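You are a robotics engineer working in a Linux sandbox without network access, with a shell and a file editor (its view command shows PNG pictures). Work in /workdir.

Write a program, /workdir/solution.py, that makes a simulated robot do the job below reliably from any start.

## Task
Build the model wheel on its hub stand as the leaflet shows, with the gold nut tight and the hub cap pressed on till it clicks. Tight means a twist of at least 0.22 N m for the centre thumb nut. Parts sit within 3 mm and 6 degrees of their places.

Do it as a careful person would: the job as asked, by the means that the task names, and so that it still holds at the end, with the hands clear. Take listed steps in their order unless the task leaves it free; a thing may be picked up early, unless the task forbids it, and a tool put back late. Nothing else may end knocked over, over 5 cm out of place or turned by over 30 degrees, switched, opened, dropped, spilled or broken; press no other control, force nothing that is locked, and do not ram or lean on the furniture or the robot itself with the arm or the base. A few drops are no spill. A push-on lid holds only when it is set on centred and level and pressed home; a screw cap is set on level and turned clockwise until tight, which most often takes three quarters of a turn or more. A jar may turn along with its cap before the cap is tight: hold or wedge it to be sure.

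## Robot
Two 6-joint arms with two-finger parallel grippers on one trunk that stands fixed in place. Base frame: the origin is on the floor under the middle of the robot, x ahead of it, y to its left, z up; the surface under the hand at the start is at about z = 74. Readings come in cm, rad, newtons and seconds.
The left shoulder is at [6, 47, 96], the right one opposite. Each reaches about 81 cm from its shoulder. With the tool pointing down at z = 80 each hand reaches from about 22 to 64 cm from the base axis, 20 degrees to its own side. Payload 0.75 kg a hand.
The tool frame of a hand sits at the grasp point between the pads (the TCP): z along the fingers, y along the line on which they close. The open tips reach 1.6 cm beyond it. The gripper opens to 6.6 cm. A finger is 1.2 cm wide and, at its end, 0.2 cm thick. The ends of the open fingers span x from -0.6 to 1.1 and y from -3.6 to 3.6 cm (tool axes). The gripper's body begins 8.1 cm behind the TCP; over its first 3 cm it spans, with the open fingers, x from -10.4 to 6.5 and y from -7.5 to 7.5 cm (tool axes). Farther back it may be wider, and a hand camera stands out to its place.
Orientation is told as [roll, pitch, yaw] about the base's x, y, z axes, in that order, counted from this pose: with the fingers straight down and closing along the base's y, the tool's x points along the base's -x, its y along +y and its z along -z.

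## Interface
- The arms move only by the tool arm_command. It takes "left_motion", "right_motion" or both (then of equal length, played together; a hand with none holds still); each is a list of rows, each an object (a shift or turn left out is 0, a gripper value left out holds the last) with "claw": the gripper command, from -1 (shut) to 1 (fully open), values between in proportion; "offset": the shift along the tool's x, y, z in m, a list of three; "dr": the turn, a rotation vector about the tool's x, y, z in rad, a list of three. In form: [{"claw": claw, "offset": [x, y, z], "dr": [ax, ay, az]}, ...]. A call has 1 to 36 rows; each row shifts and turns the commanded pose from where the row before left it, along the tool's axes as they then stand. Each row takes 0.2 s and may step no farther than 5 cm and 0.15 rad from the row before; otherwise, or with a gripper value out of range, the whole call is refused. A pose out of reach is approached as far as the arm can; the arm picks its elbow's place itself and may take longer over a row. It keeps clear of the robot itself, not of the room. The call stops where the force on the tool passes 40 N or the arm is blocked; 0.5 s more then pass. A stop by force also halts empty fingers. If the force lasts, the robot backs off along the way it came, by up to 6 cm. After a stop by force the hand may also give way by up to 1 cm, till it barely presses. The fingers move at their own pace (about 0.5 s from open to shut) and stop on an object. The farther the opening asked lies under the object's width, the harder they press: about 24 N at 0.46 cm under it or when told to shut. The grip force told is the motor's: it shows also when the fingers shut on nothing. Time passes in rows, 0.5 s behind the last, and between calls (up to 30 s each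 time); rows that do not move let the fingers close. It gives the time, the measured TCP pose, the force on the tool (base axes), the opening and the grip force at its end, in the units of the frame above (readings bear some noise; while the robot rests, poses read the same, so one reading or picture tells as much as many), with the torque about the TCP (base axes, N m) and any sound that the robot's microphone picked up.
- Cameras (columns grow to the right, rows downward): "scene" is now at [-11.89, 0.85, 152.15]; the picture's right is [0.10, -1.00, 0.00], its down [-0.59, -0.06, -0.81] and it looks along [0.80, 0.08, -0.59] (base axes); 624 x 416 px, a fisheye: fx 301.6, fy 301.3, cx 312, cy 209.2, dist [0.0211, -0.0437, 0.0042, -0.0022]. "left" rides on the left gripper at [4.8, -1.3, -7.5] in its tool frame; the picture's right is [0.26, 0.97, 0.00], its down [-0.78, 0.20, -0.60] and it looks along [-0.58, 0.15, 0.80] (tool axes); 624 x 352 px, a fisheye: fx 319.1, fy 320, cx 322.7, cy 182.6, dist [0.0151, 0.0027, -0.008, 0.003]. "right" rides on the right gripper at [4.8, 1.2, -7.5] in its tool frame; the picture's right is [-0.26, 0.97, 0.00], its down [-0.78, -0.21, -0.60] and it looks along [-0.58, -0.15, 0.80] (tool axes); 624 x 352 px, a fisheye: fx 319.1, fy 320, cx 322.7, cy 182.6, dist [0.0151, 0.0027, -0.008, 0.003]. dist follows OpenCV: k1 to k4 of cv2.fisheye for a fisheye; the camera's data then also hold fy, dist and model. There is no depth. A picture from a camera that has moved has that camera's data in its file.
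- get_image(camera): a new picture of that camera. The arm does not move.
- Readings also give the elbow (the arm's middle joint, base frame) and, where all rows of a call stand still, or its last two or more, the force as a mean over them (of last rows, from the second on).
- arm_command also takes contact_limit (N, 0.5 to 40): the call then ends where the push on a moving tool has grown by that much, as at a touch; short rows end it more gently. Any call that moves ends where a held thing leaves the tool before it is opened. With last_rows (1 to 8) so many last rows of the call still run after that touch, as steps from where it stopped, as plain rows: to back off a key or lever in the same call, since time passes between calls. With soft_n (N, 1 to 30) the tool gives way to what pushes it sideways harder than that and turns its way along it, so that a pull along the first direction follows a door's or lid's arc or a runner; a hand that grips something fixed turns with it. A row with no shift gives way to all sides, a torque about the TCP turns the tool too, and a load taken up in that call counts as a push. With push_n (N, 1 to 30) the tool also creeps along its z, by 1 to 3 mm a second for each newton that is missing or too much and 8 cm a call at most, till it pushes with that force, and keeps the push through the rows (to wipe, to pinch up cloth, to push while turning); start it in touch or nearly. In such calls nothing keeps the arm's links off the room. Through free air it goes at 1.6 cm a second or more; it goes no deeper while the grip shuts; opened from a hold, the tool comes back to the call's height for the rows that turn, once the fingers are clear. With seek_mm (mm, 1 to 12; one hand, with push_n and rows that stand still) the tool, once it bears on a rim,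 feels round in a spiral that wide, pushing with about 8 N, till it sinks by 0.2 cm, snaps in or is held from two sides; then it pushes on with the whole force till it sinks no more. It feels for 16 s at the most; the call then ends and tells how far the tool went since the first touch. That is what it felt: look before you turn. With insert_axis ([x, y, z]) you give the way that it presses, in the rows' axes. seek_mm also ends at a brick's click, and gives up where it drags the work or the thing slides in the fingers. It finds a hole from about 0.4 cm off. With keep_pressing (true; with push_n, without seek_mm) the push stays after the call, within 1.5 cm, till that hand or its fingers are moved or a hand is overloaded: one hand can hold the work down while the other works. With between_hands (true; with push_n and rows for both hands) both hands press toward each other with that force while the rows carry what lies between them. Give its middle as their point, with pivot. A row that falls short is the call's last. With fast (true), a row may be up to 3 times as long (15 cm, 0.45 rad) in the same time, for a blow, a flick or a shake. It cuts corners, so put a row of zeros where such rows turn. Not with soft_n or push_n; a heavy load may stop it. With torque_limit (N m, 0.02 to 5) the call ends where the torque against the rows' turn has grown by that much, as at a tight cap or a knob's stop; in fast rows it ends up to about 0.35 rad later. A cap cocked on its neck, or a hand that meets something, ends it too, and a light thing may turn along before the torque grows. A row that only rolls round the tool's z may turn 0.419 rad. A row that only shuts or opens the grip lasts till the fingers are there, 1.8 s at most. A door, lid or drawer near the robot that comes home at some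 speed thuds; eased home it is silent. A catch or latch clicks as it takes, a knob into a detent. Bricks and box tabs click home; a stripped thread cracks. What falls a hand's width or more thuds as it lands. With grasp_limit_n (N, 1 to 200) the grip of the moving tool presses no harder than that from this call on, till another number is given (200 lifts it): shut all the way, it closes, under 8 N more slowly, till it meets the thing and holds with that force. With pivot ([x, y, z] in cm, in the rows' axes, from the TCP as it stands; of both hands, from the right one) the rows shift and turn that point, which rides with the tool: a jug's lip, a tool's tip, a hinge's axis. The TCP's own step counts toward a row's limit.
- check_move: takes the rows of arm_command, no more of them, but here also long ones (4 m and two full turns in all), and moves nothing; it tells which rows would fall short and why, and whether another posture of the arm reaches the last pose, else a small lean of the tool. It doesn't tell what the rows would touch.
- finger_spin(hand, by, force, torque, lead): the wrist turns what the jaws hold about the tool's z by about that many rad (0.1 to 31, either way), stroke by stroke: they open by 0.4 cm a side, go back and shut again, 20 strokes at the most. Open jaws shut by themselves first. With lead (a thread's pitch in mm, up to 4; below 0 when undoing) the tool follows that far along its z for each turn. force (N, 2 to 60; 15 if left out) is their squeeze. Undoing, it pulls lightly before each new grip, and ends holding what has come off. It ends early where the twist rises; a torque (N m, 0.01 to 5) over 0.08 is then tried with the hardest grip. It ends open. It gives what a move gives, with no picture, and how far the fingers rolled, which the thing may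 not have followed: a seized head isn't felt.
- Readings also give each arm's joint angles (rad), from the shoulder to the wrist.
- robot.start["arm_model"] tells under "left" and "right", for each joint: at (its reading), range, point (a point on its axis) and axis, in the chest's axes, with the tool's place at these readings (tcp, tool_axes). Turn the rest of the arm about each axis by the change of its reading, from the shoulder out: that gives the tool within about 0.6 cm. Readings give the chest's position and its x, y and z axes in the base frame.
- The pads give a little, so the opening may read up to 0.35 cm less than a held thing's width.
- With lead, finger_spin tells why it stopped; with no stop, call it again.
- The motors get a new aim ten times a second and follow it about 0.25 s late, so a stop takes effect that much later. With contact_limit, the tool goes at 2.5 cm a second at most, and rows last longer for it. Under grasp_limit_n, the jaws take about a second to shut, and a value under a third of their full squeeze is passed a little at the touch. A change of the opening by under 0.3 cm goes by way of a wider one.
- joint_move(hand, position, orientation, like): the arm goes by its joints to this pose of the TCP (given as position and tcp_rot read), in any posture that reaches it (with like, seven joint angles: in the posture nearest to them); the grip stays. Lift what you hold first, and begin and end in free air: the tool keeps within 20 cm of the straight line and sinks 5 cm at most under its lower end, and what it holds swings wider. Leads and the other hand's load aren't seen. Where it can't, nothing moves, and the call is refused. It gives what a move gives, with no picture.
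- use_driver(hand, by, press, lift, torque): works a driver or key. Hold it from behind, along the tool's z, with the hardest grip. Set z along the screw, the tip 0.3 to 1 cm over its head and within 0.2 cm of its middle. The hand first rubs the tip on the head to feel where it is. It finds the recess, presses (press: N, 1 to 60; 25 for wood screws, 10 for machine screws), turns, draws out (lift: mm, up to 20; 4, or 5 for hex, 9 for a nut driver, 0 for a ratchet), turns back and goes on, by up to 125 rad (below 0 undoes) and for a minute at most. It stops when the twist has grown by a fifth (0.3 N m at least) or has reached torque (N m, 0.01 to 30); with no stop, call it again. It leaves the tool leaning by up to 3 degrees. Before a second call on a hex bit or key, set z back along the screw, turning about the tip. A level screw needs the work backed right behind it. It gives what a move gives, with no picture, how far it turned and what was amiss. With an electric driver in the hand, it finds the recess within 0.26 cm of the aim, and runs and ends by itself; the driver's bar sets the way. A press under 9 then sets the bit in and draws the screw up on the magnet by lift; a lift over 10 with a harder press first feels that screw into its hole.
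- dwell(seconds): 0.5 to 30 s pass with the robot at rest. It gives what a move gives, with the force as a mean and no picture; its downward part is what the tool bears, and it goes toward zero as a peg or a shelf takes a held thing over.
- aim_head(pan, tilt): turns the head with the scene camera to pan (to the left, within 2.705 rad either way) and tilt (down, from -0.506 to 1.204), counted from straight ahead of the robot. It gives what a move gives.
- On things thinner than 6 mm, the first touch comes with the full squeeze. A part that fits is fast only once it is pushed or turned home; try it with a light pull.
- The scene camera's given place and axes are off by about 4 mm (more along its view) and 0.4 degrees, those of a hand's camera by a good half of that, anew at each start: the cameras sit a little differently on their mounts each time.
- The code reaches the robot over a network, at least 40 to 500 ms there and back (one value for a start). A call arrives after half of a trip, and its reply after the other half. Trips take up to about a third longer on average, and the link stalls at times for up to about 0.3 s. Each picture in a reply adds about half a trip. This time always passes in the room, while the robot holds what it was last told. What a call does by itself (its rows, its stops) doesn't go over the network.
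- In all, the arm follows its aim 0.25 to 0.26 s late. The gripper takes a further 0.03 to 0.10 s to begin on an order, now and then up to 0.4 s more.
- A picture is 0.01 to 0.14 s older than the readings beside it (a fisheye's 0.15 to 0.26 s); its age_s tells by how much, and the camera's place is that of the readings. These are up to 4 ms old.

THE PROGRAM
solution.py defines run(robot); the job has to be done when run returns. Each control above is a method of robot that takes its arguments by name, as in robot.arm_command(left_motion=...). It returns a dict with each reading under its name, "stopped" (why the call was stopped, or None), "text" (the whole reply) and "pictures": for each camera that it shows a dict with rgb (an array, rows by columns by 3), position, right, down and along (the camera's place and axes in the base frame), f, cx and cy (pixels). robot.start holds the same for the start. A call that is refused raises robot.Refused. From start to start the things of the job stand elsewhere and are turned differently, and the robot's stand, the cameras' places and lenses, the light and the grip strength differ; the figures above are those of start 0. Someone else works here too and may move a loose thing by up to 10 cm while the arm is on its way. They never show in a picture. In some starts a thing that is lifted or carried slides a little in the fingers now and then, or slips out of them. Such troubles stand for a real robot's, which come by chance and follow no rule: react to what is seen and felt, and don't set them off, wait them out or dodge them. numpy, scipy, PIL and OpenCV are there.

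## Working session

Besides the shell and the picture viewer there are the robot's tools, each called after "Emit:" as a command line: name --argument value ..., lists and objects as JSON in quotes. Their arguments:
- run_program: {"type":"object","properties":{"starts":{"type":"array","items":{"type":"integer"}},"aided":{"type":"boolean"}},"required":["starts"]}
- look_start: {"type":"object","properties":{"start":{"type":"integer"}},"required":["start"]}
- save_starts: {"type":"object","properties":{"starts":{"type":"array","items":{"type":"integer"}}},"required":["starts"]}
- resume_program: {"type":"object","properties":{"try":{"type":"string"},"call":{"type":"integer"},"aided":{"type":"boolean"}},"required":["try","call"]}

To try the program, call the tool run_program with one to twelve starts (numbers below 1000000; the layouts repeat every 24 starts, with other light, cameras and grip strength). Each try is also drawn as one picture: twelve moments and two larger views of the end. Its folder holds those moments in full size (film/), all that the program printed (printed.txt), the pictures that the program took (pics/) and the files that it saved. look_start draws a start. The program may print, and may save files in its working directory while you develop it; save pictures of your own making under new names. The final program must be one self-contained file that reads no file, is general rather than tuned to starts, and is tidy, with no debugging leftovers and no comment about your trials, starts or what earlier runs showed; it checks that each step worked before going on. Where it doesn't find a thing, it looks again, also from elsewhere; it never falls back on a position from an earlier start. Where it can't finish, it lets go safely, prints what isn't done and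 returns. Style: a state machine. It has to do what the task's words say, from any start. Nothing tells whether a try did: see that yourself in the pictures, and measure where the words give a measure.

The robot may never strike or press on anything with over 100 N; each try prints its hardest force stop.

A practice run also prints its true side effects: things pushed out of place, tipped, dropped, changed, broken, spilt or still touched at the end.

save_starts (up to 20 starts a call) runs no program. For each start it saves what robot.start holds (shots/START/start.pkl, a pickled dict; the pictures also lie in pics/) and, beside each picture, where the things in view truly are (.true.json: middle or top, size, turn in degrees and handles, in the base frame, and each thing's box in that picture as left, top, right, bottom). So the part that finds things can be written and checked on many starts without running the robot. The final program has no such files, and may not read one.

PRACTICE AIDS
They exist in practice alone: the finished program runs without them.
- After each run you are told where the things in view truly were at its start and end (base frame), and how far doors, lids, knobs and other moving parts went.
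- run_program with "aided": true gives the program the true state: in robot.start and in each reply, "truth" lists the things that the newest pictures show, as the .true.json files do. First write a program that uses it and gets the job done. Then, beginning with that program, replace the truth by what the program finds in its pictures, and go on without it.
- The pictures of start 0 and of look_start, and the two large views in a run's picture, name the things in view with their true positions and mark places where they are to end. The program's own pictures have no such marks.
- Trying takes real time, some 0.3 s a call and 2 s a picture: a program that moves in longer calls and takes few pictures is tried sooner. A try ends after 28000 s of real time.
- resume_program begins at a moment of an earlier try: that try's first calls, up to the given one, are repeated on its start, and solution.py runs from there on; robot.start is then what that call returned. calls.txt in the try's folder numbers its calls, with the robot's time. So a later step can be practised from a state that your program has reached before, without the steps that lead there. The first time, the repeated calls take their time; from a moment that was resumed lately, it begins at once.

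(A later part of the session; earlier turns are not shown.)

```bash
cd /workdir && cat src/e_arm.py src/f_find.py
```

```text
# ----------------------------------------------------------------------------------------------- arms

DEAD_BAND = np.array([0.3, 0.6, 1.0, 1.0, 1.0, 1.0]) / 1000


class Trouble(Exception):
    """A step didn't go as planned."""


class Stopped(Trouble):
    """A move ended before its last row."""


def friction(q):
    """By how much each joint's command leads its reading: the middle of that range, and its half width."""
    s = np.sin(q[1])
    middle = np.array([0, 4.7 - 20.8 * s, 14.9 * s - 7.6, 0, 6.2 - 13.9 * s, 0])
    return middle / 1000, np.array([2.2, 8 + 9.5 * abs(s), 5.6, 1.5, 1.5, 1.5]) / 1000


def row_for(step):
    twist = twist_of(step)
    return dict(offset=(twist[3:] / 100).tolist(), dr=twist[:3].tolist())


def claw_for(opening):
    return float(np.clip(2 * opening / MAX_OPENING - 1, -1, 1))


def ease(share):
    share = np.clip(share, 0, 1)
    return share * share * (3 - 2 * share)


class Arm:
    """Moves one hand along paths of joint readings, leading each joint by its friction."""

    def __init__(self, robot, world, hand):
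        self.robot, self.world, self.hand = robot, world, hand
        self.reply, self.heard = robot.start, 0
        self.forget()

    @property
    def joints(self):
        return self.world.joints[self.hand]

    @property
    def tool(self):
        return self.world.tool(self.hand)

    @property
    def opening(self):
        return self.world.openings[self.hand]

    @property
    def load(self):
        return self.world.held(self.hand)

    def forget(self):
        self.slip = np.zeros(6)
        self.aim = self.joints + friction(self.joints)[0]

    def send(self, rows, **options):
        for first in range(0, len(rows), 36):
            self.reply = self.robot.arm_command(**{self.hand + "_motion": rows[first:first + 36]}, **options)
            self.world.read(self.reply)
            self.heard += self.reply["text"].lower().count("click")
            if self.reply["stopped"] or "out of reach" in self.reply["text"]:
                self.forget()
                raise Stopped(f"the {self.hand} arm stopped: {self.reply['stopped'] or 'out of reach'}")

    def paced(self, path, speed):
        """Points of a path, one for each row, that start and end gently."""
        tools = forward(self.hand, path)
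        turns = Rotation.from_matrix(np.swapaxes(tools[:-1, :3, :3], 1, 2) @ tools[1:, :3, :3]).magnitude()
        lengths = np.r_[0, np.cumsum(np.maximum(norm(np.diff(tools[:, :3, 3], axis=0)) / (0.2 * speed), turns / 0.135) + 1e-9)]
        count = int(np.ceil(lengths[-1] + 2.0))
        rates = np.minimum(1, np.minimum(np.arange(1, count + 1) / 2, np.arange(count, 0, -1) / 2.5))
        marks = np.cumsum(rates) / rates.sum() * lengths[-1]
        return np.stack([np.interp(marks, lengths, column) for column in path.T], 1)

    def follow(self, points, opening=None, touching=False, **options):
        """Commands one row for each point. In free air, what is left of the error mends the believed command."""
        rows, last = [], self.joints
        for q in points:
            ahead = q - last
            last = q - np.where(ahead * self.slip < 0, np.clip(ahead, -DEAD_BAND, DEAD_BAND), 0)
            self.slip = np.clip(self.slip + (ahead - (q - last)) / 0.0008, -1, 1)
            middle, band = friction(q)
            aim = q + middle + band * self.slip
            A, B = forward(self.hand, self.aim), forward(self.hand, aim)
            step = twist_of(inverse(A) @ B)
            parts = int(max(norm(step[:3]) / 0.148, norm(step[3:]) / 4.9)) + 1
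            for k in range(parts):
                rows.append(row_for(inverse(blend(A, B, k / parts)) @ blend(A, B, (k + 1) / parts)))
            self.aim = aim
        if opening is not None:
            rows[0]["claw"] = claw_for(opening)
        self.send(rows + [{}], **options)
        if not touching:
            middle, band = friction(self.joints)
            self.slip = np.where(abs(self.slip) == 1, self.slip, np.clip((self.aim - self.joints - middle) / band, -1, 1))
            self.aim = self.joints + middle + band * self.slip

    def straight(self, start, T):
        """The path of readings that takes the tool from the readings start straight to the true pose T."""
        A, B = forward(self.hand, start), forward(self.hand, self.world.readings_for(self.hand, T))
        path = joints_for(self.hand, np.array([blend(A, B, share) for share in np.linspace(0, 1, 13)]))
        if path[:, 2].min() < 0.15 or abs(np.diff(path, axis=0)).max() > 0.5:
            raise Trouble(f"the {self.hand} arm can't reach there")
        return path

    def line(self, T, speed=6.0, **options):
        self.follow(self.paced(self.straight(self.joints, T), speed), **options)

    def travel(self, T, opening=None, leave=None):
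        """Goes to the true pose T, first straight to leave, then in as low an arch as keeps clear of everything."""
        world, load = self.world, self.load
        first = self.joints[None] if leave is None else self.straight(self.joints, leave)
        start, end = first[-1], world.readings_for(self.hand, T)
        points = hand_points(max(self.opening, opening or 0))
        if load:
            points = np.r_[points, apply(world.bodies[load].local, world.bodies[load].shape.probes)]
        shares = np.linspace(0, 1, 41)[:, None]
        best = None
        for rise, tuck in ((0, 0), (0.05, 0), (0.1, 0), (0.17, 0), (0.12, 0.3), (0.27, 0), (0.22, 0.5), (0.4, 0.3), (0.3, 0.9)):
            onward = shares if rise == 0 else ease((shares - 0.05) / 0.9)
            arch = np.minimum(1, 4.5 * np.minimum(shares, 1 - shares)) * [0, -rise - tuck / 2, tuck, 0, rise - tuck / 2, 0]
            path = start + onward * (end - start) + arch
            path[:, 4] = np.clip(path[:, 4], min(0.35, start[4], end[4]), 2.1)
            tools = np.array([world.tool(self.hand, q) for q in path[::2]])
            gap = gaps(world, tools, points, [load]).min(1)
            away = [norm(apply(tools, points) - apply(tools[k], points)).max(1) for k in (0, -1)]
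            wanted = np.minimum(2.5, np.minimum(gap[0] - 0.3 + 0.1 * away[0], gap[-1] - 0.3 + 0.1 * away[1]))
            slack = np.min(gap - wanted)
            if best is None or slack > best[0]:
                best = slack, path, gap.min() - min(gap[0], gap[-1], 0.6)
            if slack >= 0:
                break
        if best[2] < -0.3:
            raise Trouble(f"no free way for the {self.hand} arm")
        self.follow(self.paced(np.r_[first[:-1], best[1]], 16.0 if load else 21.0), opening)

    def grip(self, opening, **options):
        self.send([dict(claw=claw_for(opening))], **options)

    def strain_toward(self, T):
        """Shifts the command by the step from the tool to the pose T, whether or not the tool can follow."""
        step = inverse(self.tool) @ T
        self.aim = joints_for(self.hand, forward(self.hand, self.aim) @ step)
        self.send([row_for(step), {}, {}, {}])

    def push(self, force, rows, **options):
        """Presses straight down with a force."""
        with suppress(Stopped):
            self.send([{}] * rows, push_n=force, insert_axis=(-self.tool[2, :3]).tolist(), **options)
        self.forget()

    def relax(self):
        """Takes the push out of a hand that touches something."""
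        self.slip = np.zeros(6)
        self.follow([self.joints], touching=True)
# -------------------------------------------------------------------------------------------- finding

CELL = 0.25
CHART = np.stack(np.meshgrid(np.arange(10, 100, CELL), np.arange(-70, 70, CELL), indexing="ij"), -1)
# The circles (radius, height) by which the large parts are found; the others are found by their tone.
CIRCLES = dict(stand=((7.5, 1.12), (2.23, 2.13)), tyre=((7.15, 3.4), (9.0, 3.0)),
               rim=((6.8, 3.6), (2.22, 3.43), (7.6, 0.33)), disc=((4.6, 0.54), (2.38, 1.57), (1.28, 1.57)))
SMALL = {RED: ["caliper"], GOLD: ["nut"], BLUE: ["insert", "cap"], GREY: ["spacer"]}
TUMBLES = np.array([pose(R) for R in Rotation.random(2500, random_state=0).as_matrix()])

GOOD_MATCH, FAIR_MATCH = 0.65, 0.42

Sighting = namedtuple("Sighting", "score kind pose flat")


def chart(view, z):
    """The view's colours on a level plane, and which of them it really shows."""
    pixels = view.pixels(np.dstack([CHART, np.full(CHART.shape[:2], z)]))
    return view.colours(pixels), view.shows(pixels)


def correlate(field, reach, kernel):
    steps = CELL * np.arange(-int(reach / CELL), int(reach / CELL) + 1)
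    weights = kernel(*np.meshgrid(steps, steps, indexing="ij"))
    return cv2.filter2D(field.astype(np.float32), -1, weights.astype(np.float32), borderType=cv2.BORDER_CONSTANT)


def find_patch(field, reach, inside, outside, allowed=True):
    """The place and turn at which the field is highest over the inside of a pattern as against its outside."""
    best = -np.inf, None
    for yaw in np.radians(np.arange(-18, 19, 3)):
        def kernel(x, y):
            masks = [mask(x * np.cos(yaw) + y * np.sin(yaw), y * np.cos(yaw) - x * np.sin(yaw)) for mask in (inside, outside)]
            return masks[0] / masks[0].sum() - masks[1] / masks[1].sum()

        scores = np.where(allowed, correlate(field, reach, kernel), -np.inf)
        if scores.max() > best[0]:
            best = scores.max(), shift(*CHART.reshape(-1, 2)[scores.argmax()], TABLE_Z) @ rz(yaw)
    return best


def find_mat(view):
    def depth(x, y):
        return np.minimum(MAT_HALF[0] - abs(x), MAT_HALF[1] - abs(y))

    colours, shown = chart(view, MAT_Z)
    ahead = colours[shown & (depth(CHART[..., 0] - 48, CHART[..., 1]) > 0)]
    if len(ahead) < 1000:
        return None
    view.white = np.median(ahead[ahead[:, 1] >= np.median(ahead[:, 1] / (ahead[:, 0] + 1)) * ahead[:, 0]], 0)
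    score, T = find_patch(view.likeness(colours, GREEN) * shown, 48, lambda x, y: abs(depth(x, y) - 2) < 2,
                          lambda x, y: abs(depth(x, y) + 2) < 2)
    return T if score > 0.35 else None


def find_leaflet(world, view):
    """The middle of the line where the pale leaflet meets the table behind the mat."""
    colours, shown = chart(view, TABLE_Z)
    paleness = np.log((colours[..., 2] + 6) / (colours[..., 0] + 6))
    behind = apply(inverse(world.pose("mat")), np.dstack([CHART, np.zeros(shown.shape)]))[..., 0] - MAT_HALF[0]
    score, T = find_patch(paleness, 23, lambda x, y: (abs(x - 1.5) < 1.5) & (abs(y) < 21),
                          lambda x, y: (abs(x + 1.5) < 1.5) & (abs(y) < 21), shown & (abs(behind - 13) < 8))
    return T if score > 0.1 else None


def on_table(world, points):
    """Whether parts can lie at these points: near the mat, behind the table's front edge, before the leaflet."""
    fits = (world.over_mat(points) > -15) & (apply(inverse(world.pose("mat")), points)[..., 0] > -MAT_HALF[0] - 6.5)
    if world.leaflet is not None:
        fits &= apply(inverse(world.leaflet), points)[..., 0] < -0.5
    return fits


def landings(world, view, shape, T, without):
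    """The poses on the ray through a posed shape's middle at which it rests on something."""
    middle = apply(T, shape.middle)
    ray = (middle - view.eye) / (middle - view.eye)[2]
    rises = np.arange(0, 10, 0.2) + TABLE_Z - 0.4 - apply(T, shape.corners)[:, 2].min()
    poses = np.array([shift(*ray * rise) @ T for rise in rises])
    gap = gaps(world, poses, shape.probes, without, doubt=-0.3).min(1)
    touches = np.nonzero((gap[:-1] < -0.1) & (gap[1:] >= -0.1))[0]
    return [shift(*ray * -np.clip(gap[i + 1], -0.1, 0.2)) @ poses[i + 1] for i in touches[:2]]


def spot_large(world, view, kind):
    """Likely places of a large round part, the best first."""
    total = 0
    for radius, z in CIRCLES[kind]:
        colours, shown = chart(view, MAT_Z + z)
        dx, dy = [cv2.GaussianBlur(d, (0, 0), 0.8) for d in np.gradient(np.log(colours + 20), axis=(0, 1))]
        weight = shown / (np.sum(dx * dx + dy * dy, 2) + 0.05 ** 2)
        for field, wave in ((np.sum(dx * dx - dy * dy, 2), np.cos), (np.sum(2 * dx * dy, 2), np.sin)):
            def kernel(x, y):
                ring = np.exp(-0.5 * ((np.hypot(x, y) - radius) / 0.25) ** 2)
                return ring / ring.sum() * wave(2 * np.arctan2(y, x))

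            total = total + correlate(field * weight, radius + 1, kernel) / len(CIRCLES[kind])
    peaks = (total >= maximum_filter(total, 13)) & (total > 0.12)
    points, scores = at_height(CHART[peaks], MAT_Z), total[peaks]
    free = on_table(world, points)
    for name, body in world.bodies.items():
        if body.kind in CIRCLES:
            free &= norm((points - world.pose(name)[:3, 3])[:, :2]) > 0.7 * body.shape.radius
    found = []
    for i in np.argsort(-scores * free)[:min(4, free.sum())]:
        found.append(fit_large(world, [view], kind, shift(*points[i]), 0.5, []))
    return sorted(found, key=lambda sighting: -sighting.score)


def tone_field(world, view, tone, explained):
    """How well each pixel fits a tone, apart from the fingers and the things named."""
    mask = view.covered.copy()
    for name in explained:
        if world.bodies[name].shape.tone == tone:
            mask |= view.silhouette(world.bodies[name].shape, world.pose(name))
    return (view.likeness(view.image, tone) * (1 - cv2.dilate(mask, np.ones((3, 3), np.uint8)))).astype(np.float32)


def match_outlines(view, field, shape, point, turns, reach):
    """For each turn of the shape, how well its outline can cover a blob near the point, and its pose there."""
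    frame, cell, half = shift(*point) @ aligning(UP, unit(view.eye - point)), shape.radius / 9, 14
    steps = cell * np.arange(-half - int(reach / cell), half + int(reach / cell) + 1)
    plane = apply(frame, np.stack(np.meshgrid(steps, steps, [0.0]), -1)[:, :, 0])
    windows = np.lib.stride_tricks.sliding_window_view(sample(field, view.pixels(plane)), (2 * half + 1,) * 2)
    windows, centres = windows.reshape(-1, (2 * half + 1) ** 2), plane[half:-half, half:-half].reshape(-1, 3)
    masks = np.zeros((len(turns), 2 * half + 1, 2 * half + 1), np.uint8)
    for lump in shape.lumps:
        flat = apply(turns, lump - shape.middle) @ frame[:3, :2]
        for mask, corners in zip(masks, (16 * (0.96 * flat / cell + half)).astype(np.int32)):
            cv2.fillConvexPoly(mask, cv2.convexHull(corners), 1, shift=4)
    borders = (maximum_filter(masks, (1, 11, 11)) - masks).reshape(len(turns), -1).astype(np.float32)
    masks = masks.reshape(len(turns), -1).astype(np.float32)
    scores = masks @ windows.T / (masks.sum(1, keepdims=True) + borders @ windows.T)
    poses = turns @ shift(*-shape.middle)
    poses[:, :3, 3] += centres[scores.argmax(1)]
    return scores.max(1), poses


def upright_turns(shape):
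    return rz(np.arange(0, max(shape.period, 0.1), PI / 18))


def spot_small(world, view, tone):
    """Likely places of the small parts of one tone that the model doesn't have yet, the best first."""
    field = tone_field(world, view, tone, set(world.bodies) - {"mat"})
    pixels = np.stack(np.meshgrid(*[np.arange(n) for n in view.size]), -1)
    field *= on_table(world, view.meets(pixels, MAT_Z))
    scale = view.focal[0] / (view.eye[2] - MAT_Z)
    found = []
    for _ in range(14):
        smooth = cv2.GaussianBlur(field, (0, 0), 0.45 * scale)
        pixel = pixels.reshape(-1, 2)[smooth.argmax()]
        if smooth.max() < 0.25:
            break
        options = []
        for kind in SMALL[tone]:
            shape = SHAPES[kind]
            level, leaning = upright_turns(shape), TUMBLES[TUMBLES[:, 2, 2] > 0.7][:360 if shape.period > PI else 30]
            scores, poses = match_outlines(view, field, shape, view.meets(pixel, MAT_Z + 0.5), np.r_[level, leaning], shape.radius)
            scores[len(level):] -= 0.07
            options += [Sighting(scores.max(), kind, T, False) for T in landings(world, view, shape, poses[scores.argmax()], [])[:1]]
        if options:
            found.append(max(options, key=lambda sighting: sighting.score))
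            field *= 1 - cv2.dilate(view.silhouette(SHAPES[found[-1].kind], found[-1].pose), np.ones((3, 3), np.uint8))
        cv2.circle(field, pixel.tolist(), int(0.6 * scale) + 1, 0, -1)
    return sorted([s for s in found if s.score > 0.25], key=lambda sighting: -sighting.score)


def unlikeliness(world, shape, T, without):
    """A penalty for a pose at which a thing would float, stick in something, fall over or be upside down."""
    points = np.r_[shape.corners, shape.probes]
    gap = gaps(world, T[None], points, without, doubt=0)[0]
    feet = apply(T, points[gap < max(gap.min(), 0) + 0.3])[:, :2].astype(np.float32)
    overhang = -cv2.pointPolygonTest(cv2.convexHull(feet), apply(T, shape.middle)[:2].tolist(), True)
    return 0.1 * (np.clip(overhang - 0.3, 0, 1) + np.clip(abs(gap.min()) - 0.3, 0, 1) + 0.3 * (T[2, 2] < 0.5))


def refine(world, views, kind, T, sigma, without, flat=False):
    """Fits a part to the edges in all the views, each of which may be a little off."""
    shape, count, others = SHAPES[kind], len(views), world.solids(["mat", *without])
    about_middle = adjoint(shift(*shape.middle)) * sigma
    slop = np.kron(np.diag([1.0] * count + [0.0]), np.diag(sigmas(0.01, 0.12) ** 2))
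    fit = Fit([T] * (count + 1), np.kron(np.ones((count + 1, count + 1)), about_middle @ about_middle.T) + slop)

    def marks():
        return {k: m for k, view in enumerate(views) for m in [Marks(view, shape, fit.posed(k), others)] if len(m) >= FEWEST_MARKS}

    for step in (fit.capture, fit.finish):
        found = marks()
        if found:
            step(found)
    scores = [m.scan(3).agreement() if kind in CIRCLES else 0.7 * m.scan(3).agreement() + 0.3 * m.contrast()
              for m in marks().values()]
    T = fit.posed(count)
    return Sighting(np.mean(scores or [0.0]) - unlikeliness(world, shape, T, without), kind, T, flat)


def fit_large(world, views, kind, T, doubt, without):
    """Fits a large part about a rough place: first its circles, then its turn, then its lean."""
    shape, others = SHAPES[kind], world.solids(["mat", *without])
    T = shift(*T[:2, 3], MAT_Z if world.over_mat(T[:3, 3]) > -shape.radius / 2 else TABLE_Z)
    level = sigmas([0.003, 0.003, 0.0], [doubt, doubt, 0.02])
    best = refine(world, views, kind, T, level, without, True)
    if shape.period:
        def turn_score(turned):
            marks = [Marks(view, shape, turned, others) for view in views]
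            return sum(np.sum((m.scan(5).match(np.zeros(len(m)), 3.0)[1] - 0.3)[abs(m.gain[:, 2]) > 0.15 * norm(m.gain[:, 3:])])
                       for m in marks if len(m))

        turns = sorted(best.pose @ rz(np.arange(0, shape.period, PI / 45)), key=turn_score)[-3:]
        options = [refine(world, views, kind, T, sigmas([0.003, 0.003, 0.04], [0.15, 0.15, 0.02]), without, True) for T in turns]
        best = max(options, key=lambda sighting: turn_score(sighting.pose))
    if kind != "stand":
        leaning = refine(world, views, kind, best.pose, sigmas([0.6 / shape.radius] * 2 + [0.02], [doubt, doubt, 0.5]), without)
        if leaning.score > best.score + 0.06:
            best = leaning
    return best


def plain(world, sighting):
    """Whether a sighting leaves no doubt: a good match of a part that lies flat, away from the mat's edge."""
    shape = SHAPES[sighting.kind]
    return sighting.flat and sighting.score > GOOD_MATCH and abs(world.over_mat(sighting.pose[:3, 3])) > min(shape.radius, 3)


def fit_small(world, views, kinds, point, reach, without):
    """Tries small parts of one tone near a point, lying flat and, if that fits poorly, tumbled in every way."""
    view = views[-1]
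    explained = [name for name, body in world.bodies.items() if body.sure and name not in ("mat", *without)]
    field = tone_field(world, view, SHAPES[kinds[0]].tone, explained)
    found = [Sighting(0.0, kinds[0], shift(*point), False)]

    def attempt(kind, turns, count, sigma, flat):
        shape = SHAPES[kind]
        scores, poses = match_outlines(view, field, shape, point, turns, reach)
        for _ in range(count):
            i = scores.argmax()
            if scores[i] < 0.2:
                break
            for T in landings(world, view, shape, poses[i], without):
                found.append(refine(world, views, kind, T, sigma, without, flat))
            alike = angle_between(poses[:, :3, 2], poses[i, :3, 2]) < 0.35
            if shape.period > PI:
                alike &= angle_between(poses[:, :3, 0], poses[i, :3, 0]) < 0.45
            scores[alike] = 0

    def best():
        return max(found, key=lambda sighting: sighting.score + 0.04 * sighting.flat)

    for kind in kinds:
        attempt(kind, upright_turns(SHAPES[kind]), 4, sigmas([0.003, 0.003, 0.15], [0.3, 0.3, 0.02]), True)
    if "cap" in kinds:
        attempt("cap", rx(np.array([PI])), 1, sigmas(0.1, 0.3), False)
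    if not plain(world, best()):
        for kind in kinds:
            irregular = SHAPES[kind].period > PI
            turns = TUMBLES if irregular else TUMBLES[:250]
            if kind in ("spacer", "nut"):
                turns = turns[turns[:, 2, 2] > 0]
            attempt(kind, turns, 10 if irregular else 6, sigmas(0.15, 0.3), False)
    return best()


def recognise(world, views, name):
    """Works out from close views what lies where a thing is believed to be, and how it lies."""
    body = world.bodies[name]
    for view in views:
        view.pose = world.camera_frame(view)[0]
    if body.kind in CIRCLES:
        return fit_large(world, views, body.kind, world.pose(name), 0.6, [name])
    return fit_small(world, views, SMALL[body.shape.tone], world.middle(name), 2.0, [name])
```

```bash
cd /workdir && sed -n 1,300p src/g_job.py
```

```text
# ------------------------------------------------------------------------------------------------ job

STEPS = ("disc", "caliper", "rim", "tyre", "spacer", "nut") + 5 * ("insert",) + ("cap",)
NEEDED = Counter(STEPS + ("stand",))
PARKING = {hand: shift(33, SHOULDER[hand][1], 108) @ FINGERS_DOWN for hand in HANDS}
HEAD_AIMS = ((0.0, 0.9), (0.05, 1.0))
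SWEEP = np.array([(x, y, 1.2) for x in (-12, 13) for y in (0, -21, 21, -42, 42)])
NUDGES = np.r_[np.zeros((2, 2)), polygon(0.13, 6)[[0, 3, 1, 4, 2, 5]]]
THREAD_LEAD = 0.2
TIGHTENING = 0.36  # N m as read at the wrist, which leaves room for its friction over the 0.22 asked
WRIST_STIFFNESS = 10.0  # N m per rad
MOST_SETBACKS = 9


class Job:
    """The state machine: each state is a method that does one thing, checks it and returns the next state."""

    def __init__(self, robot):
        self.robot, self.world = robot, World(robot.start)
        self.arms = {hand: Arm(robot, self.world, hand) for hand in HANDS}
        self.arm = self.name = self.planner = self.plan = None
        self.built, self.reachable, self.misleading = [], set(), []
        self.setbacks, self.failures = Counter(), Counter()
        self.searches = self.reviews = self.clicks = 0
        self.last_place = np.zeros(3)
        self.held_width = self.twist = 0.0
        self.clicked = self.quitting = False

    def run(self):
        state = self.search
        while state:
            state = self.advance(state)

    def advance(self, state):
        try:
            return state()
        except (Trouble, self.robot.Refused) as trouble:
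            print(f"{state.__name__}: {trouble}")
            self.setbacks[len(self.built)] += 1
            self.failures[self.name] += 1
            excess = self.setbacks[len(self.built)] - MOST_SETBACKS
            self.quitting |= excess >= 0
            return self.recover if excess < 3 else self.finish

    # Helpers

    @property
    def body(self):
        return self.world.bodies[self.name]

    @property
    def seat(self):
        return SEATS[self.body.kind]

    def remaining(self):
        return list((Counter(STEPS) - Counter(self.world.bodies[name].kind for name in self.built)).elements())

    def loose(self):
        return [name for name, body in self.world.bodies.items() if body.kind in SEATS and name not in self.built]

    def open_turns(self):
        """The turns about the axle at which a seat is still free for the part."""
        taken = [self.misfit(name)[0] for name in self.built if self.world.bodies[name].kind == self.body.kind]
        return [turn for turn in self.seat.turns if not any(np.allclose(rz(turn) @ self.seat.place, T) for T in taken)]

    def misfit(self, name):
        """A part's nearest seat, and the part's shift and angle from it."""
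        body = self.world.bodies[name]
        seat = SEATS[body.kind]
        T = inverse(self.world.pose(seat.base)) @ self.world.pose(name)
        yaw = np.arctan2(T[1, 0] - T[0, 1], T[0, 0] + T[1, 1])
        target = rz(yaw if seat.turns is ANY_TURN else min(seat.turns, key=lambda turn: abs(wrap(turn - yaw)))) @ seat.place
        return target, T[:3, 3] - target[:3, 3], norm(twist_of(inverse(target) @ T)[:3])

    def seated(self):
        _, offset, angle = self.misfit(self.name)
        return norm(offset[:2]) < 0.3 and abs(offset[2]) < 0.25 and angle < 0.09

    def engaged(self):
        """Whether the part is at least on its way down to its seat."""
        _, offset, angle = self.misfit(self.name)
        return norm(offset[:2]) < 0.7 and -0.5 < offset[2] < self.seat.entry + 0.7 and angle < 0.35

    def park(self, arm):
        if norm(twist_of(inverse(PARKING[arm.hand]) @ arm.tool)) > 4:
            arm.travel(PARKING[arm.hand], MAX_OPENING)

    def use(self, hand):
        if self.arm not in (None, self.arms[hand]):
            self.park(self.arm)
        self.arm = self.arms[hand]
        return self.arm

    def picture(self, camera):
        return self.world.view(camera, self.robot.get_image(camera=camera)["pictures"][camera])

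    def look(self, doubt=None, frame=np.eye(4)):
        """Corrects the model by the working hand's camera; with a doubt, the part may have shifted by that much."""
        view = self.picture(self.arm.hand)
        if doubt is None:
            self.world.track(view)
        else:
            self.world.track_doubting(view, self.name, doubt, frame)
        return view

    def go_and_face(self, point, distance, earlier=(), without=()):
        """Brings a hand's camera to face a point: the better hand, or the same one again for another view."""
        hands = [self.arm.hand] if earlier else HANDS
        options = {hand: viewpoint(self.world, hand, point, distance, [view.eye for view in earlier], without) for hand in hands}
        hand = min(hands, key=lambda h: options[h][1] + 0.02 * norm(point - SHOULDER[h]) - 0.5 * (self.arms[h] is self.arm))
        if not np.isfinite(options[hand][1]):
            raise Trouble("no camera can be brought to the place")
        self.use(hand).travel(options[hand][0], MAX_OPENING)

    def face_part(self, earlier):
        self.go_and_face(self.world.middle(self.name), 17 + self.body.shape.radius, earlier, [self.name])

    def add_missing(self, view):
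        """Takes the likeliest sightings of things that the model lacks into it, as unsure things."""
        world = self.world
        for kinds in [[kind] for kind in CIRCLES] + list(SMALL.values()):
            lacking = NEEDED - Counter(body.kind for body in world.bodies.values())
            count, large = sum(lacking[kind] for kind in kinds), kinds[0] in CIRCLES
            if not count:
                continue
            found = spot_large(world, view, kinds[0]) if large else spot_small(world, view, SHAPES[kinds[0]].tone)
            found = [s._replace(score=s.score - 0.25 * sum(kind in kinds and norm(s.pose[:3, 3] - place) < 3
                                                           for kind, place in self.misleading)) for s in found]
            for sighting in sorted(found, key=lambda s: -s.score)[:count]:
                if sighting.score > (FAIR_MATCH if large else 0.25):
                    name = sighting.kind + "+" * sum(key.startswith(sighting.kind) for key in world.bodies)
                    while name in world.bodies:
                        name += "+"
                    level = sigmas([0.003, 0.003, 0.05], [0.3, 0.3, 0.02])
                    world.put(name, sighting.kind, sighting.pose, level if name == "stand" else sigmas(0.03 if large else 0.15, 0.35), "mat")

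    def forget_part(self):
        self.last_place = self.world.middle(self.name)
        self.reachable.discard(self.name)
        del self.world.bodies[self.name]

    def holding(self):
        return self.arm.opening > self.held_width - min(0.6 * self.held_width, 1.2)

    def check_load(self):
        """Makes sure that the part is still in the fingers, and sees how it sits there now."""
        if not self.holding():
            raise Trouble(f"the {self.body.kind} has left the fingers")
        pad = inverse(self.body.local) @ shift(*PAD)
        self.world.loosen(self.name, sigmas([0.004, 0.012, 0.006], [0.025, 0.01, 0.025]), pad)
        self.look(sigmas([0.04, 0.2, 0.06], [0.35, 0.04, 0.35]), pad)

    def carrying_to(self, T):
        return T @ inverse(self.body.local)

    def over_seat(self, height, nudge=(0, 0)):
        return self.carrying_to(self.world.pose(self.seat.base) @ shift(*nudge, height) @ self.plan.target)

    def offset(self):
        return apply(inverse(self.world.pose(self.seat.base)), self.world.pose(self.name)[:3, 3]) - self.plan.target[:3, 3]

    def lifted(self):
        """The tool's pose straight above, where what it holds is off the ground or off the stand."""
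        near = norm((self.world.pose(self.name) - self.world.pose("stand"))[:2, 3]) < 7.5
        rise = clear_height(self.body.kind) - self.misfit(self.name)[1][2] if near else 0
        return shift(z=max(rise, 2.0)) @ self.arm.tool

    def let_go(self, parent):
        arm = self.arm
        self.world.attach(self.name, parent)
        arm.grip(self.plan.width + 0.7)
        arm.line(arm.tool @ shift(z=-HOVER))

    def about_axle(self, angle, rise=0.0):
        stand = self.world.pose("stand")
        return stand @ shift(z=rise) @ rz(angle) @ inverse(stand)

    def room_to_turn(self, T, direction):
        """How far the hand can turn about the axle from the pose T."""
        angles = np.arange(0, 4.4, 0.05)
        q = self.world.postures(self.arm.hand, self.about_axle(direction * angles) @ T)
        free = np.isfinite(strain(q)) & np.r_[True, abs(np.diff(q, axis=0)).max(1) < 0.2]
        free[:3] = True
        return angles[np.argmin(np.r_[free, False]) - 1]

    def swing(self, T, angle, rise=0.0, **options):
        """Takes the hand round the axle from the pose T."""
        arm = self.arm
        tools = [self.about_axle(share * angle, share * rise) @ T for share in np.linspace(0, 1, 30)]
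        path = np.array([arm.joints] + [self.world.readings_for(arm.hand, tool) for tool in tools])
        arm.follow(arm.paced(path, 20), **options)

    # States

    def search(self):
        """Looks for what is missing: over the whole table with the head, then part by part with the hands."""
        world = self.world
        round_, turn = divmod(self.searches, len(HEAD_AIMS) + len(SWEEP))
        self.searches += 1
        if round_ > 1:
            print(f"the {self.remaining()[0] if 'stand' in world.bodies else 'stand'} wasn't found")
            return self.finish
        if turn < len(HEAD_AIMS) or "mat" not in world.bodies:
            for arm in sorted(self.arms.values(), key=lambda arm: arm is not self.arm):
                self.park(arm)
            pan, tilt = HEAD_AIMS[turn % len(HEAD_AIMS)]
            self.robot.aim_head(pan=pan + (0.4 * np.sin(turn) if turn >= len(HEAD_AIMS) else 0), tilt=tilt)
            view = self.picture("scene")
            if "mat" not in world.bodies:
                T = find_mat(view)
                if T is None:
                    return self.search
                world.put("mat", "mat", T, sigmas([0.001, 0.001, 0.03], [1, 1, 0.02])).sure = True
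            world.track(view)
            world.balance(view)
            if world.leaflet is None:
                world.leaflet = find_leaflet(world, view)
        else:
            points = apply(world.pose("mat"), SWEEP)
            self.go_and_face(points[np.argsort(norm(points - self.last_place))[turn - len(HEAD_AIMS)]], 28)
            view = self.look()
        self.add_missing(view)
        return self.choose

    def choose(self):
        """Decides which part to deal with next."""
        bodies = self.world.bodies
        if self.quitting:
            return self.finish
        if "stand" not in bodies:
            return self.search
        if not bodies["stand"].sure:
            self.name = "stand"
            return self.inspect
        if not self.remaining():
            return self.review if self.reviews < 2 else self.finish
        kind = self.remaining()[0]
        for self.name in set(self.loose()) - self.reachable if kind == "rim" else ():
            if self.body.kind not in CIRCLES and norm((self.world.pose(self.name) - self.world.pose("stand"))[:2, 3]) < 17:
                return self.make_way if self.body.sure else self.inspect
        names = [name for name in self.loose() if bodies[name].kind == kind]
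        names = names or [name for name in self.loose() if not bodies[name].sure and {kind, bodies[name].kind} == set(SMALL[BLUE])]
        if not names:
            return self.search
        self.name = min(names, key=lambda name: (bodies[name].parent == "mat", self.failures[name] // 2, not bodies[name].sure))
        return self.prepare if self.body.sure else self.inspect

    def inspect(self):
        """Looks closely at a thing, from several sides if need be, until it is clear how it lies."""
        world, views = self.world, []
        for _ in range(3):
            self.face_part(views)
            views.append(self.look())
            sighting = recognise(world, views[-2:], self.name)
            if len(views) > 1 and sighting.score > FAIR_MATCH or plain(world, sighting) and sighting.kind not in ("stand", "cap"):
                sigma = sigmas([0.003, 0.003, 0.04], [0.25, 0.25, 0.02]) if sighting.flat else sigmas(0.04, 0.2)
                world.put(self.name, sighting.kind, sighting.pose, sigma, self.body.parent).sure = True
                world.track(views[-1], self.name)
                return self.choose
            if len(views) > 1 and sighting.score < 0.25:
                break
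        self.misleading.append((self.body.kind, world.pose(self.name)[:3, 3]))
        kind = self.body.kind
        self.forget_part()
        print(f"inspect: no {kind} at the place where it was believed to be")
        return self.search

    def make_way(self):
        """Moves a part aside if the finished wheel would shut it in."""
        later = self.world.copy()
        for kind in ("rim", "tyre"):
            later.put(kind, kind, later.pose("stand") @ SEATS[kind].place, np.zeros(6)).sure = True
        self.reachable.add(self.name)
        self.planner = Planner(later, self.name, self.seat.turns)
        if self.planner.best().cost < 6:
            return self.choose
        self.planner.world = self.world
        self.plan = self.planner.aside()
        return self.pick if np.isfinite(self.plan.cost) else self.choose

    def prepare(self):
        """Plans the way of the part to its seat."""
        world, kind = self.world, self.body.kind
        if self.seated() and {"nut": self.twist > 0, "cap": self.clicked}.get(kind, True):
            return self.accept
        if kind in ("tyre", "cap") and self.engaged() and self.misfit(self.name)[1][2] < self.seat.entry - 0.4:
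            return self.tamp
        for leeway in (0.0, 0.15):
            self.planner = Planner(world, self.name, self.open_turns(), leeway)
            self.plan = self.planner.best()
            if np.isfinite(self.plan.cost):
                return self.pick
            for name in self.loose():
                if not world.bodies[name].sure and norm(world.middle(name) - world.middle(self.name)) < 7 + world.bodies[name].shape.radius:
                    self.name = name
                    return self.inspect
        self.body.sure = False
        raise Trouble(f"no way to take the {kind}")

    def pick(self):
```

```bash
cd /workdir && sed -n 300,600p src/g_job.py
```

```text
    def pick(self):
        """Looks once more from just above the part, takes it and checks the grip."""
        world, plan = self.world, self.plan
        arm = self.use(plan.hand)

        def tool(back=0.0):
            return world.pose(self.name) @ plan.grasp @ shift(z=-back)

        roomy = gaps(world, tool(HOVER)[None], hand_points(MAX_OPENING)).min() > 0.6
        arm.travel(tool(HOVER), MAX_OPENING if roomy else plan.opening)
        self.look(sigmas(0.08, 0.5))
        if self.body.seen < FAIR_MATCH or np.isinf(crowding(world, tool()[None], plan.opening, (), self.planner.leeway + 0.2)):
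            self.body.sure = False
            raise Trouble(f"the {self.body.kind} doesn't lie as it did")
        arm.line(tool(1.5), opening=plan.opening)
        for _ in range(2):
            arm.line(tool(), 3, touching=True)
            miss = norm(apply(arm.tool, PAD) - apply(tool(), PAD))
            if not 0.1 < miss < 0.4:
                break
        if miss > 0.4:
            self.body.sure = False
            raise Trouble(f"the fingers met something over the {self.body.kind}")
        arm.grip(0)
        self.held_width, self.clicks = arm.opening, arm.heard
        if abs(arm.opening - plan.width + 0.1) > 0.36:
            self.body.sure = False
            raise Trouble(f"the grip on the {self.body.kind} is {arm.opening:.1f} cm wide")
        pinch = inverse(arm.tool) @ tool()
        middle = apply(pinch, PAD)
        centred = shift(y=-middle[1]) @ turned_about(middle, aligning(pinch[:3, 1], [0, 1, 0]), pinch)
        world.put(self.name, self.body.kind, arm.tool @ centred @ inverse(plan.grasp), np.zeros(6), plan.hand).sure = True
        world.loosen(self.name, sigmas([0.02, 0.03, 0.03], [0.08, 0.05, 0.08]), plan.grasp @ shift(*PAD))
        if plan.final and self.engaged():
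            self.plan = plan._replace(target=self.misfit(self.name)[0])
            return self.fit
        return self.carry

    def carry(self):
        """Takes the part to just over its target, and changes the target if the part has slid too far for it."""
        world, arm, plan = self.world, self.arm, self.plan
        leave = self.lifted()
        for _ in range(2):
            above = self.over_seat(clear_height(self.body.kind)) if plan.final else self.carrying_to(shift(z=1.5) @ plan.target)
            arm.travel(above, leave=leave)
            self.check_load()
            there = self.over_seat(self.seat.rest) if plan.final else self.carrying_to(plan.target)
            if np.isfinite(strain(world.postures(arm.hand, there)) + crowding(world, there[None], arm.opening, [self.name], 0.25)):
                return self.fit if plan.final else self.set_down
            leave, plan = None, self.planner.as_held(plan, plan.final)
            if not np.isfinite(plan.cost):
                break
            self.plan = plan
        raise Trouble(f"the {self.body.kind} sits badly in the fingers")

    def set_down(self):
        arm = self.arm
        arm.line(self.carrying_to(shift(z=0.5) @ self.plan.target))
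        arm.line(self.carrying_to(shift(z=-0.15) @ self.plan.target), 3, touching=True)
        arm.relax()
        self.let_go("mat")
        shape = self.body.shape
        upright = shift(*self.world.middle(self.name)[:2], MAT_Z) @ aligning(self.plan.target[:3, 2], UP) @ pose(self.plan.target[:3, :3])
        self.world.put(self.name, self.body.kind, upright @ shift(*-shape.middle[:2]), sigmas(0.03 if shape.radius > 4 else 0.15, 0.35), "mat")
        return self.choose

    def fit(self):
        """Lowers the part onto its seat. Where it catches, it is lifted, looked at and tried a little to one side."""
        arm, seat, kind = self.arm, self.seat, self.body.kind
        bottom = seat.rest - (0.0 if kind == "tyre" else 0.4)
        for nudge in (*NUDGES, None):
            if self.offset()[2] < seat.rest + (0.45 if seat.rest else 0.27):
                return {"nut": self.screw, "cap": self.press}.get(kind, self.release)
            if nudge is None:
                break
            if self.offset()[2] < seat.entry + 0.6:
                arm.line(shift(z=seat.entry + 1.0 - self.offset()[2]) @ arm.tool)
            arm.line(self.over_seat(seat.entry + 0.7, nudge), 4)
            self.check_load()
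            for height in seat.entry + np.array([0.45, 0.35, 0.25]):
                arm.line(self.over_seat(height, nudge), 3)
                if norm(self.offset()[:2] - nudge) < 0.05:
                    break
            while height > bottom and self.offset()[2] < height + 0.45:
                height = max(height - 0.9, bottom)
                arm.line(self.over_seat(height, nudge), 2.5, touching=True)
            if nudge is NUDGES[-1] or np.array_equal(nudge, NUDGES[-1]):
                arm.push(8, 3, seek_mm=3)
            self.check_load()
        raise Trouble(f"the {kind} doesn't go home")

    def screw(self):
        """Turns the nut down its thread, stroke by stroke, until it resists."""
        world, arm = self.world, self.arm
        for _ in range(40):
            angle = self.room_to_turn(arm.tool, -1)
            if angle > 0.3:
                try:
                    self.swing(shift(z=-0.12) @ arm.tool, -angle, -THREAD_LEAD * angle / (2 * PI), touching=True, torque_limit=0.2)
                except Stopped:
                    if "torque" not in str(arm.reply["stopped"]):
                        raise
                    return self.tighten
            self.regrip()
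        raise Trouble("the nut doesn't get tight")

    def regrip(self):
        """Lets go of the nut, turns the hand back and takes the nut by two other flats."""
        world, arm = self.world, self.arm
        if not self.holding():
            raise Trouble("the nut has left the fingers")
        arm.relax()
        target, offset, _ = self.misfit(self.name)
        flats = rz(np.arctan2(*(world.pose("stand")[:3, :2].T @ arm.tool[:3, 1])[::-1]) - PI / 12)
        world.put(self.name, "nut", world.pose("stand") @ shift(z=offset[2]) @ flats @ self.seat.place,
                  sigmas([0.005, 0.005, 0.05], [0.02, 0.02, 0.1]), "stand").sure = True
        arm.grip(self.plan.width + 1.0)
        self.look()
        tools = world.pose(self.name) @ GRASPS["nut"].tools
        alike = norm(Rotation.from_matrix(tools[:, :3, :3] @ arm.tool[:3, :3].T).as_rotvec())
        start = tools[np.argmin(alike + 0.1 * GRASPS["nut"].costs)]
        angle = self.room_to_turn(start, 1) // (PI / 6) * PI / 6
        self.swing(start, angle)
        self.look()
        goal = self.about_axle(angle) @ world.pose(self.name) @ GRASPS["nut"].tools[np.argmin(alike + 0.1 * GRASPS["nut"].costs)]
        if norm(apply(goal, PAD) - apply(arm.tool, PAD)) > 0.1:
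            arm.line(goal, 3)
        arm.grip(0)
        world.attach(self.name, arm.hand)

    def tighten(self):
        """Builds up the twist in small steps while reading it, and lets go once it is enough."""
        arm, start = self.arm, self.arm.tool
        for _ in range(30):
            arm.strain_toward(self.about_axle(-0.01 - max(TIGHTENING + 0.1 - self.resistance(), 0) / WRIST_STIFFNESS) @ arm.tool)
            if self.resistance() > TIGHTENING:
                if self.offset()[2] > 0.4:
                    raise Trouble("the nut binds before it is down")
                self.twist = self.resistance()
                return self.release
            if norm(twist_of(inverse(start) @ arm.tool)[:3]) > 0.25:
                break
        if self.room_to_turn(arm.tool, -1) < 0.6:
            self.regrip()
        self.failures["strokes"] += 1
        if self.failures["strokes"] > 25:
            raise Trouble("the nut doesn't get tight")
        return self.screw if self.resistance() < 0.15 else self.tighten

    def resistance(self):
        """The torque with which the work resists a clockwise turn of the wrist."""
        return -np.dot(self.arm.reply[self.arm.hand + "_wrist_torque"], forward(self.arm.hand, self.arm.joints)[:3, 2])

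    def press(self):
        """Presses the held cap on, ever harder, until it clicks."""
        for force in (10, 18, 26):
            if self.arm.heard == self.clicks:
                self.arm.push(force, 12)
        self.clicked = self.arm.heard > self.clicks
        return self.release

    def tamp(self):
        """Presses a part that stands proud home with the shut fingertips, at its highest place."""
        world, kind = self.world, self.body.kind
        rim = apply(world.pose(self.name), at_height(polygon(8.1, 24), 3.4) if kind == "tyre" else [[0, 0, 1.57]])
        spot = rim[rim[:, 2].argmax()]
        turns = (rz(ANY_TURN)[:, None] @ ry(np.radians(np.arange(-45, 46, 7.5)))).reshape(-1, 4, 4)
        tools = shift(*spot) @ turns @ FINGERS_DOWN @ shift(*-FINGERTIP)
        costs = {hand: judged(effort(world, hand, tools) + 4 * (1 + tools[:, 2, 2]), 40,
                              lambda i, _: crowding(world, shift(z=0.4) @ tools[i], 0, [self.name])) for hand in HANDS}
        hand = min(HANDS, key=lambda h: costs[h].min())
        if np.isinf(costs[hand].min()):
            raise Trouble(f"no way to press on the {kind}")
        arm, grip = self.use(hand), inverse(world.pose(self.name)) @ tools[costs[hand].argmin()]
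        arm.travel(world.pose(self.name) @ grip @ shift(z=-HOVER), MAX_OPENING)
        self.look()
        arm.line(shift(z=1.0) @ world.pose(self.name) @ grip, opening=0)
        arm.line(world.pose(self.name) @ grip, 3, touching=True)
        clicks = arm.heard
        for force in (12,) if kind == "tyre" else (15, 28):
            if arm.heard == clicks:
                arm.push(force, 14)
        self.clicked |= kind == "cap" and arm.heard > clicks
        arm.line(shift(z=2.5) @ arm.tool)
        self.plan = NO_PLAN._replace(target=self.misfit(self.name)[0])
        return self.verify

    def release(self):
        if self.body.kind != "nut":
            self.arm.relax()
        self.plan = self.plan._replace(target=self.misfit(self.name)[0])
        self.let_go(self.seat.base)
        return self.verify

    def verify(self):
        """Sees whether the part sits on its seat now."""
        world, kind, views = self.world, self.body.kind, []
        play = 0.13 if kind in ("tyre", "insert", "caliper") else 0.05
        world.put(self.name, kind, world.pose(self.seat.base) @ self.plan.target,
                  sigmas([0.008, 0.008, 0.03], [play, play, 0.05]), self.seat.base).sure = True
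        for _ in range(2):
            self.face_part(views)
            views.append(self.look(sigmas([0.8 / (self.body.shape.radius + 4)] * 3, [0.25, 0.25, 0.7])))
            if self.body.seen > FAIR_MATCH and self.seated() and (kind != "cap" or self.clicked):
                return self.accept
        self.body.sure = self.body.seen > FAIR_MATCH
        raise Trouble(f"the {kind} isn't home")

    def accept(self):
        self.world.attach(self.name, self.seat.base)
        self.built.append(self.name)
        self.searches = 0
        return self.choose

    def review(self):
        """Looks the finished wheel over from two sides, and takes up again what is no longer in its place."""
        world, views = self.world, []
        self.reviews += 1
        doubtful = {name for name in self.built if world.bodies[name].kind in ("tyre", "insert", "cap")}
        while doubtful and len(views) < 2:
            self.go_and_face(apply(world.pose("stand"), 6 * UP), 24, views, self.built + ["stand"])
            views.append(self.look())
            doubtful = {name for name in doubtful if world.bodies[name].seen < 0.35}
        for name in doubtful:
            self.built.remove(name)
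            world.bodies[name].sure = False
        return self.choose if doubtful else self.finish

    def recover(self):
        """Gets the hand clear after a setback; a part that it still holds is put down to be taken afresh."""
        world, arm = self.world, self.arm
        if arm is None:
            return self.choose if "mat" in world.bodies else self.search
        if arm.load:
            arm.grip(0)
            if not self.holding():
                self.forget_part()
                self.searches = 0
            elif self.body.kind == "nut" and self.engaged() and self.misfit(self.name)[1][2] < self.seat.rest + 0.4:
                self.body.sure = False
                self.let_go("stand")
            else:
                plan = self.planner.as_held(self.plan, False)
                if not np.isfinite(plan.cost):
                    raise Trouble(f"no place to put the {self.body.kind} down")
                self.plan = plan
                return self.carry
        if gaps(world, arm.tool[None], hand_points(arm.opening)).min() < 1.5:
            arm.grip(max(arm.opening, min(arm.opening + 0.7, self.plan.opening or 0) if self.plan else 0))
            arm.line(arm.tool @ shift(z=-HOVER))
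        return self.choose

    def finish(self):
        """Lets go of anything still held as low as it can, takes the hands away and reports."""
        for arm in sorted(self.arms.values(), key=lambda arm: arm is not self.arm):
            if arm.load:
                with suppress(Trouble, self.robot.Refused):
                    arm.push(3, 36)
                    self.let_go("mat")
            with suppress(Trouble, self.robot.Refused):
                self.park(arm)
        if self.remaining():
            print("Not done:", ", ".join(self.remaining()))
        else:
            print(f"The wheel is built; the nut was tightened with {self.twist:.2f} N m and the cap clicked.")


def run(robot):
    Job(robot).run()
```

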